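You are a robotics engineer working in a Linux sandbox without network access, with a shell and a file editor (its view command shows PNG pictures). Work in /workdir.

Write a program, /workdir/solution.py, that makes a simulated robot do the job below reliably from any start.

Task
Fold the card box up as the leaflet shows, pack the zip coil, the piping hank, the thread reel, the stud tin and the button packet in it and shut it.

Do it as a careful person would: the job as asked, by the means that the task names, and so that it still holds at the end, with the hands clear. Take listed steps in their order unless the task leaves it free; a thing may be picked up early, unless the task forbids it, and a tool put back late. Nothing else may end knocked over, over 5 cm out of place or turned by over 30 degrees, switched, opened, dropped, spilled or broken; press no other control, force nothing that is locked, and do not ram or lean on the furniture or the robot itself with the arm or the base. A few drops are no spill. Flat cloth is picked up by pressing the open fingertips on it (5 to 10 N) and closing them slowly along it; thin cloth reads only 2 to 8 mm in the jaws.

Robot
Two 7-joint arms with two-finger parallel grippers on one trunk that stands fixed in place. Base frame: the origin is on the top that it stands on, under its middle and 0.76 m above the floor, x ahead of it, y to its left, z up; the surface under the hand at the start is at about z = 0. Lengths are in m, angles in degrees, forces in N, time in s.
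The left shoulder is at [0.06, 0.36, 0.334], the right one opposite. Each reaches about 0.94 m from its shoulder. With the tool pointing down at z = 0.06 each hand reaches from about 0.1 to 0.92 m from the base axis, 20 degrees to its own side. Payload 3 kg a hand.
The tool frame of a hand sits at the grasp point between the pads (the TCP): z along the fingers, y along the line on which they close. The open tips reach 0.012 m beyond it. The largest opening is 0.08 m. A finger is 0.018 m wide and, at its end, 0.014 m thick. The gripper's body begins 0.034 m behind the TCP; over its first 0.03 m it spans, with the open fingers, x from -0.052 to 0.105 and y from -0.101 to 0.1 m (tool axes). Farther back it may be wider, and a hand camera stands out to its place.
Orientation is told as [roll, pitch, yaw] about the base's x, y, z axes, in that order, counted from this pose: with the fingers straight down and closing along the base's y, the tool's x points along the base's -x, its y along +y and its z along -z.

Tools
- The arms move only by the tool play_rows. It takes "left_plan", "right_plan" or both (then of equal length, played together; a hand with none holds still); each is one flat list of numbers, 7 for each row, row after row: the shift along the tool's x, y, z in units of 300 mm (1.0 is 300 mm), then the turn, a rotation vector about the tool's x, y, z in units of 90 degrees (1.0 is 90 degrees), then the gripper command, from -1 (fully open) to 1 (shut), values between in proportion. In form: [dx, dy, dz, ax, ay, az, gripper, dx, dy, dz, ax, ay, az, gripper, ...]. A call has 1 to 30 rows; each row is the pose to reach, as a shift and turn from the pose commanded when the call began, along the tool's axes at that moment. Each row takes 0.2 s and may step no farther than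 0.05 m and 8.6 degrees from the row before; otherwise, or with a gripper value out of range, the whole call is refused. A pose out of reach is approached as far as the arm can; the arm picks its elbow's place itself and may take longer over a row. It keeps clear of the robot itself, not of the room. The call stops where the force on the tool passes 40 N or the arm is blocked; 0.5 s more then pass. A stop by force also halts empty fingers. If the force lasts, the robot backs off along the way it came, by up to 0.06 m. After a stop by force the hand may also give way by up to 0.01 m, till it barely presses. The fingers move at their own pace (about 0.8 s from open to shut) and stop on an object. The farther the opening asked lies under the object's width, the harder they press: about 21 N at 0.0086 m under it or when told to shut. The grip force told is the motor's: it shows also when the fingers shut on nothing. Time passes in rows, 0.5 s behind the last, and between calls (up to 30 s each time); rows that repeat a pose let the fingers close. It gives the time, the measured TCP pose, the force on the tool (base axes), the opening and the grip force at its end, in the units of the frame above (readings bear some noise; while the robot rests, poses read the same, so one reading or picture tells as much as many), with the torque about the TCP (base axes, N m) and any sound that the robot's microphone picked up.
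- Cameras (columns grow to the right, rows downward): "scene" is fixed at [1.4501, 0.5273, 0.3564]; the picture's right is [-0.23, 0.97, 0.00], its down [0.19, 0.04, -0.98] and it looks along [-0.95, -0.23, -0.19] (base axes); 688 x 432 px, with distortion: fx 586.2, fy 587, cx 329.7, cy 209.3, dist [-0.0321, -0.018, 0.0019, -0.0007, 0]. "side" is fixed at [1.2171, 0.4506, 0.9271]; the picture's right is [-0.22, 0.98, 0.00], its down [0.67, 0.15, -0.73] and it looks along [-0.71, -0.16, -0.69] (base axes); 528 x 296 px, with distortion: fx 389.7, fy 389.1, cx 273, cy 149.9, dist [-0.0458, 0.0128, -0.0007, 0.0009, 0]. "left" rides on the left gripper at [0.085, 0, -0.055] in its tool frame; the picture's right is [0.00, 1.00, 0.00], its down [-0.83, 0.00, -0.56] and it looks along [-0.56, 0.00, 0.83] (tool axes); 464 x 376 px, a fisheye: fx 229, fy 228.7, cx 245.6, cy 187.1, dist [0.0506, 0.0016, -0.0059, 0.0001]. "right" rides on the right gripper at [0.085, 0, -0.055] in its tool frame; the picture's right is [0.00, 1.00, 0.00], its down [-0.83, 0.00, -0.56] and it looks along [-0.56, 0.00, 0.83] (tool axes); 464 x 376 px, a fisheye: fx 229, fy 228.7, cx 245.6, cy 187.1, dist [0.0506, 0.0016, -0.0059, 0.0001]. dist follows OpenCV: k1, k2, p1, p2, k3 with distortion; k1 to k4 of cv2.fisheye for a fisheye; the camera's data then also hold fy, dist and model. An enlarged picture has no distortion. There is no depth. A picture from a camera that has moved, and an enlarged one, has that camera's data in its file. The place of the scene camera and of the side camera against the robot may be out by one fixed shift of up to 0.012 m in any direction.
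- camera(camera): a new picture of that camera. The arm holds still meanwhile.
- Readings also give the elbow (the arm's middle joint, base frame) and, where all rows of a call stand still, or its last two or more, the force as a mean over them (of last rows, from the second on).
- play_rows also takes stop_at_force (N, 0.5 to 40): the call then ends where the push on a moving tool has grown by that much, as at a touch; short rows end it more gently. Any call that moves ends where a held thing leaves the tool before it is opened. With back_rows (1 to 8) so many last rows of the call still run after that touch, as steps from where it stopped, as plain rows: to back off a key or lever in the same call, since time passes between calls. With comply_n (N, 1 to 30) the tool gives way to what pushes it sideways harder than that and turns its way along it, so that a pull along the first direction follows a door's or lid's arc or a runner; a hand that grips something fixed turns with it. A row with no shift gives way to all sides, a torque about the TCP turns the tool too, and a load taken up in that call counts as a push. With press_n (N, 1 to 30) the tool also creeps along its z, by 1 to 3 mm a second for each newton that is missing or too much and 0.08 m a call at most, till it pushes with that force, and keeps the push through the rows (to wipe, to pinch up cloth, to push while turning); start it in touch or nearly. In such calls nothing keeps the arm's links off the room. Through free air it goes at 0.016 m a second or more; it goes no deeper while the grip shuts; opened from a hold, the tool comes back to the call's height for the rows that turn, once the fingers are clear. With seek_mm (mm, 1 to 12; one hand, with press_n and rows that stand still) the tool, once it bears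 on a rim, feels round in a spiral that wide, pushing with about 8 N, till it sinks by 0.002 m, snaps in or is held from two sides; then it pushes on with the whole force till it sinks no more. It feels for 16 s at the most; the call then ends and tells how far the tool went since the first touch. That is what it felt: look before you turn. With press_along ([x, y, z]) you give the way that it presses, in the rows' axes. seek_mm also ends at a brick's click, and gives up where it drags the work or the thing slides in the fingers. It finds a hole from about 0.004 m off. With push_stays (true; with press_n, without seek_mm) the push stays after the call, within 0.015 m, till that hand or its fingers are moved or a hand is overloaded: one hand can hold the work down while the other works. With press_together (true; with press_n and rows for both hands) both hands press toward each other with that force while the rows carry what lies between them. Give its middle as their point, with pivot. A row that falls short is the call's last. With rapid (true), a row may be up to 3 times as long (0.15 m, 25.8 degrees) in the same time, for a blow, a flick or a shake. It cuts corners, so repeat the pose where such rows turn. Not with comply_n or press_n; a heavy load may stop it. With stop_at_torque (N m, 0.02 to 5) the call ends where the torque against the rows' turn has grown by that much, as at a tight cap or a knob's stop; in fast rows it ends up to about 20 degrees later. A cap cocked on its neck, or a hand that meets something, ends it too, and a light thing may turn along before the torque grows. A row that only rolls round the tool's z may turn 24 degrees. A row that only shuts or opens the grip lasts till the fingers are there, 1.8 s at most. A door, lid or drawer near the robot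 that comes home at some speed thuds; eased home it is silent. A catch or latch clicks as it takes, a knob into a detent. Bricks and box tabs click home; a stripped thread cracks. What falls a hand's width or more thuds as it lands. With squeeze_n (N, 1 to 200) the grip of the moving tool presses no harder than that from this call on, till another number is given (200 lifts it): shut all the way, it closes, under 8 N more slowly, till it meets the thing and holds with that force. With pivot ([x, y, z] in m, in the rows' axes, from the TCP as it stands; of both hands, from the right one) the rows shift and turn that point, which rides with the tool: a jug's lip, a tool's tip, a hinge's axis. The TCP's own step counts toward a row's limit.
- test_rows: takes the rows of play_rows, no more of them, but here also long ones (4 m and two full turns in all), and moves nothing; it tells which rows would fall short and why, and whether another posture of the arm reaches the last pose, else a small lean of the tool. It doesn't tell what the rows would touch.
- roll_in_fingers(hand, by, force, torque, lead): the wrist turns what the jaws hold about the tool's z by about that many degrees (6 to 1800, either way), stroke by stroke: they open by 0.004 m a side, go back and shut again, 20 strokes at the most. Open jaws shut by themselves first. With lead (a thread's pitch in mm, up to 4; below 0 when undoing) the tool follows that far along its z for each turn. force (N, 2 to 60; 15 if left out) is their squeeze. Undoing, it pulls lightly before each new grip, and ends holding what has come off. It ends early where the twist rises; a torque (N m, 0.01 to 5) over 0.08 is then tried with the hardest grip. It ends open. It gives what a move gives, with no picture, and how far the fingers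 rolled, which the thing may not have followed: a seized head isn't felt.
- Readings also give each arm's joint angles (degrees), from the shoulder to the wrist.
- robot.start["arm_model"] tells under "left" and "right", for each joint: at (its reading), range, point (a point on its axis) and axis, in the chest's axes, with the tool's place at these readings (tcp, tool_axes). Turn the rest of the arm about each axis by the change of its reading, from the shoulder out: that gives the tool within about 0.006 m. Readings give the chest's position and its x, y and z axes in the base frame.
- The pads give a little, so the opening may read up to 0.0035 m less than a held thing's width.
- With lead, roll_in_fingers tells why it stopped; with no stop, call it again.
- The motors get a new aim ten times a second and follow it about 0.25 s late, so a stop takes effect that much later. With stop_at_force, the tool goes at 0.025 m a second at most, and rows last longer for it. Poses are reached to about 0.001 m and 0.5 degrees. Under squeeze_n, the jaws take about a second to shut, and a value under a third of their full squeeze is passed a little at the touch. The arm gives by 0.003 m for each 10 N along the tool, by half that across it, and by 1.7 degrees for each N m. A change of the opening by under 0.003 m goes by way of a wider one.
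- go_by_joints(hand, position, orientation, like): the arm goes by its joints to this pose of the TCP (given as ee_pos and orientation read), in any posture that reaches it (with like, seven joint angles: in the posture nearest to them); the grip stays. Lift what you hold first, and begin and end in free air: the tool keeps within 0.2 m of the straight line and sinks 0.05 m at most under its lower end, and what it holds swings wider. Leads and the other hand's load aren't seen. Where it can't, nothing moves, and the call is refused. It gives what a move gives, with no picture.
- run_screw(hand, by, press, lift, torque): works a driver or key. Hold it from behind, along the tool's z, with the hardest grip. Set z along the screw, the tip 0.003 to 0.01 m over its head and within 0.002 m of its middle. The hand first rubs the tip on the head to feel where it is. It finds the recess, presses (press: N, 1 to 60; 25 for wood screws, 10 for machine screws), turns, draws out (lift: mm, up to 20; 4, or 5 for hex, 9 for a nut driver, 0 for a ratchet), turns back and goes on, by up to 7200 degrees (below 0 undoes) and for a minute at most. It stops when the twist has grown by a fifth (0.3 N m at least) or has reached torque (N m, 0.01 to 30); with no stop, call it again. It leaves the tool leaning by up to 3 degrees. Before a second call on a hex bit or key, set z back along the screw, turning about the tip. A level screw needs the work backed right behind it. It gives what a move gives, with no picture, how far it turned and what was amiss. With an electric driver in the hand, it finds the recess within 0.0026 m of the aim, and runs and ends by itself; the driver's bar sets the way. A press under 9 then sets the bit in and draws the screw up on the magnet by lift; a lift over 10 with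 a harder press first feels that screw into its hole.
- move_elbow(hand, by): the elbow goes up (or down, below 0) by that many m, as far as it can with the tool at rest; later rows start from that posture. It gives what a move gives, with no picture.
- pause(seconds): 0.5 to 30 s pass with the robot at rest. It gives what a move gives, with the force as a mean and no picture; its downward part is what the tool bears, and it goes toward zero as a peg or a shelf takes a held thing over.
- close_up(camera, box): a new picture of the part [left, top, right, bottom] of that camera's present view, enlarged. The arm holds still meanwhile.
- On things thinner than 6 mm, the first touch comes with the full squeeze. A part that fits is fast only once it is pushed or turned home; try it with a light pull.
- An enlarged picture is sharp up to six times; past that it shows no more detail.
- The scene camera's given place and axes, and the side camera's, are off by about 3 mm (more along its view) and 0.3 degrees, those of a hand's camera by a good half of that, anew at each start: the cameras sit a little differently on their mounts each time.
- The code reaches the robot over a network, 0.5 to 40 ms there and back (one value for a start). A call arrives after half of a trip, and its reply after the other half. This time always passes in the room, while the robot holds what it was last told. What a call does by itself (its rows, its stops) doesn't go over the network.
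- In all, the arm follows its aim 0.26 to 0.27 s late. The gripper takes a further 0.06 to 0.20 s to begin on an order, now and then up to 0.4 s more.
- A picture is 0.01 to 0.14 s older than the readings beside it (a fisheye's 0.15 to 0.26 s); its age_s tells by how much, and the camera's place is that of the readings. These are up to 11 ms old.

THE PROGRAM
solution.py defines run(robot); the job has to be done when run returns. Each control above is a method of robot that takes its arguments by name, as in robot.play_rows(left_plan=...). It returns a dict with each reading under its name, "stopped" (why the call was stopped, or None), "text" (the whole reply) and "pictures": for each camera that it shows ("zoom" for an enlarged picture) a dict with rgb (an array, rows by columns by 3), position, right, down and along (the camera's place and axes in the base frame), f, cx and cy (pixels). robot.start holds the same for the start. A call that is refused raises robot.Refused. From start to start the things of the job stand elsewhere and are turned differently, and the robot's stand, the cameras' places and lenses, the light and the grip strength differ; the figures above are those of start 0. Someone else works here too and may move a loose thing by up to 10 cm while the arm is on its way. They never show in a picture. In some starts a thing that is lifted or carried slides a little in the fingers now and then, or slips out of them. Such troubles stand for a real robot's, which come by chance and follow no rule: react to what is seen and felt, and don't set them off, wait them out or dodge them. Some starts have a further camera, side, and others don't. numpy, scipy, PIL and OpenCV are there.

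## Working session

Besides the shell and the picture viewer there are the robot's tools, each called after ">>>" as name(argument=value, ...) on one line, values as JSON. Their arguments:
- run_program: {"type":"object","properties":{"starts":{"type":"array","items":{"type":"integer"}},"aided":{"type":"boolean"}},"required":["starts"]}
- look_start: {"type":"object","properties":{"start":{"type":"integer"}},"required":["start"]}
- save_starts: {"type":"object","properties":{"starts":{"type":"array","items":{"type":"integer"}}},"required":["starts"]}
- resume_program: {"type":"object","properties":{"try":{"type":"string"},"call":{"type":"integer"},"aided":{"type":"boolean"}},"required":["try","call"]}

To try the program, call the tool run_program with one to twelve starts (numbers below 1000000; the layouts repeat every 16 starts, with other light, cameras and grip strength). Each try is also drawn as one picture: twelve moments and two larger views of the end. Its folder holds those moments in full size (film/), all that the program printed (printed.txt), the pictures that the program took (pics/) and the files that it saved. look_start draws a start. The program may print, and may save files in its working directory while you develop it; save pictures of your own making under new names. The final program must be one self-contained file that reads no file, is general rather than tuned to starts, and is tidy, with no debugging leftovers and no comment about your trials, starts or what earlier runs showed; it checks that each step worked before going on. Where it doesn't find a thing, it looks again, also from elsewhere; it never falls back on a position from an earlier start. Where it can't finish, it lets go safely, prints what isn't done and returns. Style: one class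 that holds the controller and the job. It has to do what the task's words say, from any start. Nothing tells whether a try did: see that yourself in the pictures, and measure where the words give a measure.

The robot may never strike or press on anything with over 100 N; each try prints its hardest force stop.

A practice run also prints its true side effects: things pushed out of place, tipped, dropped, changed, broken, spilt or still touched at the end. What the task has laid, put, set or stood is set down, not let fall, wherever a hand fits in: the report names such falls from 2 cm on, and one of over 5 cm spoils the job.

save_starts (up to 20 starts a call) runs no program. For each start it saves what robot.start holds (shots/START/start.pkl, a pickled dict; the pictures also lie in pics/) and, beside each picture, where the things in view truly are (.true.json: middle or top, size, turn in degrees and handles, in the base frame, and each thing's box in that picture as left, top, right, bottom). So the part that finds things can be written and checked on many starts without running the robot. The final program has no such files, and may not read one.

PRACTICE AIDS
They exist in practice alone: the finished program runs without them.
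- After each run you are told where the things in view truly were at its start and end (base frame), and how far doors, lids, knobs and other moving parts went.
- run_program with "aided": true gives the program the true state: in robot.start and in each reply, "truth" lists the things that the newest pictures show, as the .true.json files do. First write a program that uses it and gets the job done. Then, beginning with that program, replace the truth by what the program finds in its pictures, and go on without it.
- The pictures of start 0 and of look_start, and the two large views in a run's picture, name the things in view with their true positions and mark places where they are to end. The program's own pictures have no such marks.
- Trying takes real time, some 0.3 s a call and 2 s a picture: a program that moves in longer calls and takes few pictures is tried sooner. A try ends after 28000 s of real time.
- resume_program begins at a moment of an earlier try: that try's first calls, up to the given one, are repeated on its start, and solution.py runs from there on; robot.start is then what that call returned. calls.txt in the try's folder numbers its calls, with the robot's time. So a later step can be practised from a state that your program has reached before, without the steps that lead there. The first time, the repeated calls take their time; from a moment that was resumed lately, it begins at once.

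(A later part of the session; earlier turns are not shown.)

```bash
cd /workdir; wc -l src/*.py aid.py e_main.py; cat e_main.py; cat aid.py
```

```text
  227 src/1_arm.py
  405 src/2_card.py
  500 src/4_motion.py
  277 src/6_job.py
    2 src/9_run.py
   83 aid.py
   15 e_main.py
 1509 total
def run(robot):
    import traceback, sys
    with open('out.txt', 'w') as f, contextlib.redirect_stdout(sys.stdout if type(robot).__name__ == 'Fake' else f):
        b = Aided(robot); end = 'ok'
        try: b.update(); b.locate_box(); job(b)
        except Exception as e: traceback.print_exc(file=sys.stdout); end = repr(e)
        finally: json.dump(b.log, open('log.json', 'w'), default=list)
    print(end[:100])
def job(b):
    b.look('tray', ('tray',)); b.update(); b.find_goods(); names = list(OVERFOLD)
    for n, m in zip(names, names[1:] + [None]): b.fold(n, m)
    b.look('tray', ('tray',)); b.find_goods()
    b.pack_all()
    try: b.insist('shut', b.shut_lid, ['lid', 'back wall'], lambda: b.angles['lid'] > 84 and b.fresh.get('card box lid', {}).get('now', 0) > 84, 2)
    finally: b.call('pause', seconds=10); b.measure(list(PANELS))
import json, time, pickle
np.set_printoptions(suppress=True)
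def project(pic,P):
    d=np.asarray(P,float)-pic['position']
    x,y,z=d@pic['right'],d@pic['down'],d@pic['along']
    k=pic.get('dist')
    if pic.get('model')=='fisheye':
        r=np.hypot(x,y)+1e-12; t=np.arctan2(r,z); t2=t*t
        s=t*(1+t2*(k[0]+t2*(k[1]+t2*(k[2]+t2*k[3]))))/r; a,b=x*s,y*s
    else:
        z=np.maximum(z,1e-6); a,b=x/z,y/z
        if k is not None:
            r2=np.minimum(a*a+b*b,2); g=1+r2*(k[0]+r2*(k[1]+r2*k[4]))
            a,b=a*g+2*k[2]*a*b+k[3]*(r2+2*a*a),b*g+k[2]*(r2+2*b*b)+2*k[3]*a*b
    return np.stack([pic['f']*a+pic['cx'],pic.get('fy',pic['f'])*b+pic['cy']],-1)
NAMES = {n: 'card box ' + n.replace('wing', 'lid wing').replace('tuck', 'lid flap') for n in PANELS}
EDGES = [(.301,-.117,.448),(.406,-.085,.49),(.289,-.112,.45),(.35,-.107,.44),(.391,-.145,.44),(.313,-.113,.437),(.313,-.133,.5),(.324,-.156,.442),(.374,-.169,.44),(.377,-.113,.44),(.398,-.11,.435),(.277,.01,.525),(.407,-.137,.43),(.381,-.038,.485),(.328,-.099,.447),(.344,-.152,.45)]
class Aided(BoxPacker):
    def __init__(s, robot):
        s.T = {}; s.fresh = {}; s.looks = []; s.log = []; s.t0 = time.process_time(); super().__init__(robot); s.note(robot.start); s.scene = robot.start['pictures'].get('scene'); s.table_edge = .43; s.set_tray((.68, .25), 0); s.set_leaf((.35, -.1), -170)
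    def note(s, r):
        s.log.append({k: v for k, v in r.items() if k.startswith(('left_', 'right_')) or k == 'time'})
        tr = r.get('truth')
        for t in (tr['things'] if isinstance(tr, dict) else tr or []): s.T[t['name']] = t; s.fresh[t['name']] = t
        for l in r.get('text', '').split('\n'):
            if 'out of reach' in l or 'heard' in l and l != 'heard: click': print('!!', l[:170])
        if r.get('stopped'): print('STOP', r['stopped'][:75])
    def call(s, control, **k):
        try: r = super().call(control, **k)
        except s.robot.Refused as e: print('REF', end=' '); s.log.append(dict(refused=k, now={h: s.readings[h+'_joint angles'] for h in HANDS}, text=str(e))); raise
        s.note(r); s.log[-1]['call'] = control; s.log[-1]['like'] = k.get('like'); return r
    def set_tray(s, c, yaw): s.tray = (turn(Z, yaw), np.array([*c[:2], 0.]), np.array([-.08, -.135, -.05]), np.array([.08, .135, .033]))
    def set_leaf(s, c, yaw):
        a = np.radians(yaw); e = np.array([np.cos(a), np.sin(a), 0]); n = np.array([np.sin(a), -np.cos(a), 0]); up = Z*np.cos(.52)-n*np.sin(.52); o = np.array([*c[:2], 0])+n*.0965
        s.leaflet = (np.stack([e, up, np.cross(e, up)], 1), o, np.array([-.21, 0, -.004]), np.array([.21, .305, .004]))
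        s.leaflet_foot = (np.stack([e, -n, Z], 1), o, np.array([-.21, 0, -1]), np.array([.21, .19, 1]))
    def truth(s):
        b = s.T['card box']; yaw = b['yaw']-90; ref = 0 if s.place is None else s.place[2]
        A = {n: s.fresh[m]['now'] for n in PANELS for m in (NAMES[n],) if m in s.fresh and 'now' in s.fresh[m]}
        return np.array([*b['centre'][:2], (yaw-ref+180) % 360-180+ref]), A
    def update(s, names=()):
        if 'leaflet' in s.T: s.set_leaf(s.T['leaflet']['centre'], s.T['leaflet']['yaw']); s.table_edge = min(EDGES, key=lambda e: np.hypot(*(np.array(e[:2])-s.T['leaflet']['centre'][:2])))[2]
        if 'notions tray' in s.T: s.set_tray(s.T['notions tray']['centre'], s.T['notions tray']['yaw'])
        elif 'piping hank' in s.T: t = s.T['piping hank']; s.set_tray(t['centre']+turn(Z, t['yaw'])@[.036, 0, 0], t['yaw'])
        s.place, A = s.truth(); s.angles.update({n: a for n, a in A.items() if n in names or abs(a) > 6 or abs(s.angles[n]) > 6})
    def find_goods(s): s.goods = {n: (np.array(s.T[n]['centre'][:2]), s.T[n]['yaw']+(90 if (s.T[n]['size'][0]-GOODS[n][0])**2 < (s.T[n]['size'][1]-GOODS[n][0])**2 else 0)) for n in GOODS}
    def look(s, tag, cams=('zoom', 'left', 'right')):
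        s.fresh = {}; pics = {}
        if s.place is None: cams = ('scene', 'left', 'right')
        for c in cams:
            if c == 'zoom':
                px = project(s.scene, s.on_table(np.zeros(3))[0] + card_rim(s.angles) @ place_frame(s.place)[0].T); h, w = s.scene['rgb'].shape[:2]
                box = np.r_[np.maximum(px.min(0) - 20, 0), np.minimum(px.max(0) + 20, [w, h])].round().astype(int).tolist()
                r = s.call('close_up', camera='scene', box=box)
            elif c == 'tray':
                px = project(s.scene, s.tray[1] + np.array([(x, y, z) for x in (-.11, .11) for y in (-.16, .16) for z in (0, .04)]) @ s.tray[0].T); h, w = s.scene['rgb'].shape[:2]
                r = s.call('close_up', camera='scene', box=np.r_[np.maximum(px.min(0) - 10, 0), np.minimum(px.max(0) + 10, [w, h])].round().astype(int).tolist())
            else: r = s.call('camera', camera=c)
            pics.update({k: dict(v, rgb=cv2.imencode('.png', v['rgb'])[1].tobytes()) for k, v in r.get('pictures', {}).items()})
        s.looks.append(dict(tag=tag, pics=pics, truth=s.fresh, place=s.place, angles=dict(s.angles), readings={k: v for k, v in s.readings.items() if k.startswith(('left_', 'right_', 'time'))}))
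        if pics: pickle.dump(s.looks[-1], open('look%03d.pkl' % len(s.looks), 'wb'))
    def state(s, A=None): return ' '.join('%s:%.0f' % (''.join(w[0] for w in n.split()).upper() if ' ' in n else n, a) for n, a in (A or s.angles).items() if abs(a) > 1)
    def locate_box(s): s.look('locate'); s.update(); print('   at', s.place.round(3))
    def confirm_place(s):
        s.look('confirm', ('zoom',)); old = s.place; s.update()
        if place_span(old, s.place) > .006: print('   MOVED', old, s.place); return False
        return True
    def confirm_thing(s, name):
        s.look('pick ' + name, ('left', 'tray')); old = dict(s.goods); s.find_goods(); s.goods = {n: s.goods[n] for n in old}
        if norm(old[name][0] - s.goods[name][0]) > .004: print('   THING MOVED', old[name], s.goods[name]); return False
        return True
    def measure(s, names, hands=None): s.look('measure ' + ','.join(names), hands or ('zoom', 'left', 'right')); s.update(names); print('   t=%.0f cpu=%.0f' % (s.readings['time'], time.process_time()-s.t0), s.state(), s.place.round(3))
    def peak(s, plan):
        h = plan['hand']; s.look('peak', (h, 'zoom')); F = place_frame(s.place)[0].T
        print('   peak F', (F@s.force(h)).round(1), 'H', (F@s.force(OTHER[h])).round(1), 'w', s.readings[h+'_grip_width'], s.state(s.truth()[1]), s.truth()[0].round(3))
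    def stage(s, *a, **k):
        p = super().stage(*a, **k); ori = lambda R: Rotation.from_matrix(R@DOWN).as_euler('xyz', degrees=True).round()
        print('  %s works, clear %.3f' % (p['hand'], p['clear']), ori(p['work']['poses'][1][1]), *(('hold', p['hold']['poses'][1][0].round(3), ori(p['hold']['poses'][1][1])) if p['hold'] else ())); return p
    def slide_box(s, way): print('  slide', way[0].round(3), '->', way[-1].round(3), 'room %.3f' % s.room_for_box(way, card_rim(s.angles)).min(), 'cpu=%.0f' % (time.process_time()-s.t0)); super().slide_box(way)
def run(robot):
    b = Aided(robot)
    try: b.locate_box(); print(b.state()); job(b)
    finally: json.dump(b.log, open('log.json', 'w'), default=list)
```

```bash
cd /workdir; cat src/1_arm.py
```

```text
"""Folds a card mailer box as its leaflet shows, packs five sewing notions in it and shuts it.

The box has its own frame: origin under the middle of its floor, X from the lid towards the front wall, Y towards the
right side, Z up. Its place on the table is (x, y, yaw). Every fold is described in that frame as a list of options
for the hand that works and for the hand that holds the card down. The controller looks for a place at which both arms
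can carry out one pair of options, slides the box there, folds, and checks the result in its pictures.
"""
import contextlib
import functools
import itertools
import re

import cv2
import numpy as np
from scipy import ndimage, sparse
from scipy.sparse.csgraph import dijkstra
from scipy.spatial.transform import Rotation

X, Y, Z = np.eye(3)
HANDS = ("left", "right")
OTHER = {"left": "right", "right": "left"}
DOWN = np.diag([-1.0, 1.0, -1.0])


# ---------------------------------------------------------------------------------------------------------- geometry

def turn(axis, degrees):
    x, y, z = axis
    k = np.array([[0, -z, y], [z, 0, -x], [-y, x, 0]]) / (x * x + y * y + z * z) ** 0.5
    a = np.radians(degrees)
    return np.eye(3) + np.sin(a) * k + (1 - np.cos(a)) * k @ k


def cross(a, b):
    return a[..., [1, 2, 0]] * b[..., [2, 0, 1]] - a[..., [2, 0, 1]] * b[..., [1, 2, 0]]


def dot(a, b):
    return np.einsum("...i,...i", a, b)


def norm(a):
    return np.sqrt(dot(a, a))


def unit(a):
    return a / norm(a)[..., None]


def block_distance(points, block):
    """Signed distance of points from a block (rotation, shift, low corner, high corner)."""
    rotation, shift, low, high = block
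    x, y, z = np.abs(rotation.T @ (points - shift).reshape(-1, 3).T - (low + high)[:, None] / 2) - (high - low)[:, None] / 2
    outside = np.sqrt(np.maximum(x, 0) ** 2 + np.maximum(y, 0) ** 2 + np.maximum(z, 0) ** 2)
    return (outside + np.minimum(np.maximum(np.maximum(x, y), z), 0)).reshape(points.shape[:-1])


def sphere_gap(a, a_radii, b, b_radii):
    """Least distance between two sets of spheres, less what the robot itself keeps between its parts."""
    square = (a * a).sum(-1)[..., :, None] + (b * b).sum(-1)[..., None, :] - 2 * a @ np.swapaxes(b, -1, -2)
    return (np.sqrt(np.maximum(square, 0)) - a_radii[:, None] - b_radii).min((-1, -2)) - 0.022


def place_frame(place):
    return turn(Z, place[2]), np.array([place[0], place[1], 0.0])


def place_span(a, b):
    """How far apart two places are, a turn counted by the way that the walls make."""
    d = np.abs(np.asarray(a) - b)
    return np.hypot(d[..., 0], d[..., 1]) + 0.002 * d[..., 2]


def place_line(a, b, step):
    return a + (b - a) * np.linspace(0, 1, int(place_span(a, b) / step) + 2)[:, None]


# -------------------------------------------------------------------------------------------------------------- arms

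LINK_A = (0, 0, 0, 0.0825, -0.0825, 0, 0.088)
LINK_D = (0.333, 0, 0.316, 0, 0.384, 0, 0)
LINK_TWIST = np.radians([0, -90, 90, 90, -90, 90, 90])
TOOL = np.array([[-1, 0, 0, 0], [0, -1, 0, 0], [0, 0, 1, 0.207], [0, 0, 0, 1]])
FOOT = {"left": np.array([0.06, 0.36, 0.001]), "right": np.array([0.06, -0.36, 0.001])}
SIGNS = {"left": np.array([-1, 1, -1, -1, -1, -1, -1]), "right": np.array([1, 1, 1, -1, 1, -1, 1])}
OFFSETS = np.array([0, 0, 0, 0, 0, 180, 0])
LIMITS = {hand: np.radians([[-164, -99, -164, -174, -164, 1, low], [164, 99, 164, -6, 164, 213, low + 328]])
          for hand, low in (("left", -119), ("right", -209))}
PARKED = {"left": np.radians([(35, -25, 0, -135, 0, 110, 30), (75, -20, 0, -125, 0, 105, 60), (0, -15, 0, -105, 0, 90, 0)]),
          "right": np.radians([(30, -25, 0, -115, 0, 90, 0), (45, -20, 0, -95, 0, 75, 0), (0, -30, 0, -115, 0, 85, 0)])}

# Spheres that cover the right arm (link, x, y, z, radius); link 7 is the hand. The left arm is its mirror image.
SPHERES = np.array(
    [(0, 0, -.08, 0, .055), (0, 0, -.03, 0, .06), (0, 0, 0, -.12, .06), (0, 0, 0, -.17, .06),
     (1, 0, 0, .03, .055), (1, 0, 0, .08, .055), (1, 0, -.06, .03, .055), (1, 0, -.12, 0, .055), (1, 0, -.17, 0, .055),
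     (2, 0, 0, -.06, .05), (2, 0, 0, -.1, .06), (2, .08, .06, 0, .052), (2, .08, .02, 0, .052),
     (3, 0, 0, .02, .052), (3, 0, 0, .06, .052), (3, -.08, .095, 0, .055), (3, -.08, .06, 0, .052),
     (4, 0, .03, 0, .05), (4, 0, .082, 0, .05), (4, 0, 0, -.22, .052), (4, 0, .052, -.18, .04), (4, 0, .08, -.14, .032),
     (4, 0, .087, -.1, .032), (4, 0, .093, -.055, .034),
     (5, 0, 0, .009, .05), (5, .088, .035, 0, .045), (5, .088, 0, 0, .045), (5, .088, -.03, 0, .045),
     (7, 0, 0, -.127, .045), (7, .085, 0, -.06, .024), (7, .055, 0, -.085, .022), (7, -.034, 0, -.055, .021)]
    + [(7, 0, y, z, .028) for y in (-.078, -.04, 0, .04, .078) for z in (-.055, -.08)])
LINK = SPHERES[:, 0].astype(int)
RADII = SPHERES[:, 4].astype(np.float32)
SHOULDER, ARM, WRIST, PALM = LINK <= 1, LINK >= 2, LINK >= 4, LINK == 7
MIRROR = np.where(((LINK % 2 == 0) | PALM)[:, None], [1, -1, 1], [1, 1, -1])
SPHERE_MAP = {hand: np.einsum("nk,nj->kjn", np.eye(8)[LINK], np.c_[SPHERES[:, 1:4] * mirror, np.ones(len(LINK))])
              .reshape(32, -1).astype(np.float32) for hand, mirror in (("left", MIRROR), ("right", 1))}


def joint_frames(hand, joints):
    """The frames of the seven links and of the tool, for any stack of postures."""
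    joints = np.asarray(joints)
    links = np.zeros(joints.shape + (4, 4))
    c, s, ca, sa = np.cos(joints), np.sin(joints), np.cos(LINK_TWIST), np.sin(LINK_TWIST)
    links[..., 0, 0], links[..., 0, 1], links[..., 0, 3], links[..., 3, 3] = c, -s, LINK_A, 1
    links[..., 1, 0], links[..., 1, 1], links[..., 1, 2], links[..., 1, 3] = s * ca, c * ca, -sa, -sa * LINK_D
    links[..., 2, 0], links[..., 2, 1], links[..., 2, 2], links[..., 2, 3] = s * sa, c * sa, ca, ca * LINK_D
    links[..., 0, :3, 3] += FOOT[hand]
    frames = list(itertools.accumulate(np.moveaxis(links, -3, 0), np.matmul))
    return np.stack(frames + [frames[-1] @ TOOL], -3)


def arm_spheres(hand, joints):
    rows = np.swapaxes(joint_frames(hand, joints)[..., :3, :], -2, -3).astype(np.float32)
    return np.swapaxes((rows.reshape(-1, 32) @ SPHERE_MAP[hand]).reshape(*rows.shape[:-2], -1), -1, -2)


def tip_spheres(points, rotations, width):
    """Spheres of 0.014 m radius round the fingers."""
    local = np.array([(0, side * (width / 2 + out), z) for side in (1, -1) for out, z in ((0.006, 0.0), (0.013, -0.02))])
    return points[..., None, :] + local @ np.swapaxes(rotations, -1, -2)


def solve_arm(hand, points, rotations, step):
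    """Postures that reach the poses, for angles of the last joint `step` degrees apart, with the index of their pose."""
    low, high = LIMITS[hand]
    grid, inwards = np.arange(low[6], high[6], np.radians(step)), FOOT[hand] + 0.333 * Z - points + 0.207 * rotations[..., 2]
    in_plane = np.arctan2(-dot(rotations[..., 1], inwards), dot(rotations[..., 0], inwards))
    index, q7 = np.repeat(np.arange(len(points)), len(grid)), (grid + (in_plane[:, None] - low[6]) % np.radians(step)).ravel()
    x7, y7, z7 = -rotations[index, :, 0], -rotations[index, :, 1], rotations[index, :, 2]
    c7, s7 = np.cos(q7)[:, None], np.sin(q7)[:, None]
    x6, y6, z6 = c7 * x7 - s7 * y7, -z7, s7 * x7 + c7 * y7
    to_shoulder = FOOT[hand] + 0.333 * Z - (points[index] - 0.207 * z7 - 0.088 * x6)
    reach, upper, lower = norm(to_shoulder), np.hypot(0.316, 0.0825), np.hypot(0.384, 0.0825)
    found = []
    with np.errstate(invalid="ignore"):
        q4 = (np.arccos((upper ** 2 + lower ** 2 - reach ** 2) / (2 * upper * lower))
              + np.arctan2(0.316, 0.0825) + np.arctan2(0.384, 0.0825) - 2 * np.pi)
        lean = np.arctan2(0.0825, 0.384) + np.arccos((reach ** 2 + lower ** 2 - upper ** 2) / (2 * reach * lower))
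        along, across = dot(to_shoulder, x6), dot(to_shoulder, y6)
        spread = np.arccos(-reach * np.cos(lean) / np.hypot(along, across))
        c4, s4 = np.cos(q4)[:, None], np.sin(q4)[:, None]
        for wrist in (1, -1):
            q6 = (np.arctan2(along, across) + wrist * spread + 0.5) % (2 * np.pi) - 0.5
            c6, s6 = np.cos(q6)[:, None], np.sin(q6)[:, None]
            z5, x5 = s6 * x6 + c6 * y6, c6 * x6 - s6 * y6
            x4 = unit(to_shoulder - dot(to_shoulder, z5)[:, None] * z5)
            q5 = np.arctan2(-dot(x5, cross(x4, z5)), dot(x5, x4))
            x3, z3 = c4 * x4 - s4 * z5, s4 * x4 + c4 * z5
            for shoulder in (1, -1):
                q1 = np.arctan2(shoulder * z3[:, 1], shoulder * z3[:, 0])
                z2 = np.stack([-np.sin(q1), np.cos(q1), 0 * q1], 1)
                q3 = np.arctan2(dot(x3, z2), dot(x3, cross(z2, z3)))
                found.append(np.stack([q1, shoulder * np.arccos(z3[:, 2]), q3, q4, q5, q6, q7], 1))
    joints = np.vstack(found)
    good = ((joints > low) & (joints < high)).all(1) & (np.abs(joints[:, [0, 2, 4]]) < [2.0, 1.35, 2.2]).all(1)
    return joints[good], np.tile(index, 4)[good]


def follow(hand, joints, points, rotations):
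    """Where rows take the postures on their way to the poses, and by how much they miss."""
    for _ in range(4):
        frames = joint_frames(hand, joints)
        axes, tool = frames[:, :7, :3, 2], frames[:, 7]
        jacobian = np.concatenate([cross(axes, tool[:, None, :3, 3] - frames[:, :7, :3, 3]), axes], 2)
        error = np.c_[points - tool[:, :3, 3], cross(np.swapaxes(tool[:, :3, :3], 1, 2), np.swapaxes(rotations, 1, 2)).sum(1) / 2]
        square = np.swapaxes(jacobian, 1, 2) @ jacobian + 1e-4 * np.eye(6)
        joints = joints + (jacobian @ np.linalg.solve(square, error[..., None]))[..., 0]
    return joints, np.abs(error).max(1)


# -------------------------------------------------------------------------------------------------------------- hand

TIP = 0.0123
PAD = 0.0145
BODY = np.array(
    [(side * x, y, z) for y in np.linspace(-0.1, 0.1, 21) for side in (1, -1)
     for x, z in ((.006, -.0345), (.019, -.0345), (.023, -.046), (.026, -.06), (.027, -.08), (.028, -.105))]
    + [(0, y, z) for y in (-0.101, 0.101) for z in (-.046, -.06, -.08, -.1)]
    + [(x, y, z) for y in (-0.016, 0, 0.016) for x, z in ((-.052, -.045), (-.04, -.045), (-.052, -.06), (-.052, -.081), (.075, -.063),
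                                                          (.096, -.049), (.11, -.069), (.06, -.077), (.04, -.087))])


def finger_points(width, step=0.0115):
    """Points on the two fingers at an opening, in the tool's frame."""
    points = []
    for z in np.arange(TIP, -0.0346, -step):
        outer = PAD + np.clip((-0.0055 - z) * 0.55, 0, 0.0105)
        inner, half = (0.0, 0.009) if z > -0.0056 else (outer - 0.011, 0.01)
        points += [(x, y, z) for x in (-half, half) for y in np.linspace(inner, outer, 4)] + [(0, outer, z)]
    points = np.array(points) + Y * width / 2
    return np.vstack([points, points * [1, -1, 1]])


SHUT_FINGERS = finger_points(0, 0.0015)


def lowest_point(points):
    """The middle of the lowest of the points."""
    bottom = points[:, 2].min()
    return np.r_[points[points[:, 2] < bottom + 0.001, :2].mean(0), bottom]


def pointing_down(closing):
    return np.stack([cross(closing, -Z), closing, -Z], 1)


def leanings(yaws, pitches, rolls=(0,)):
    return [(turn(Z, yaw) @ DOWN @ turn(X, roll) @ turn(Y, pitch), abs(pitch) + abs(roll))
            for yaw in yaws for pitch in pitches for roll in rolls]


def above(point, height=0.115):
    return np.r_[point[:2], max(height, point[2] + 0.03)]
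```

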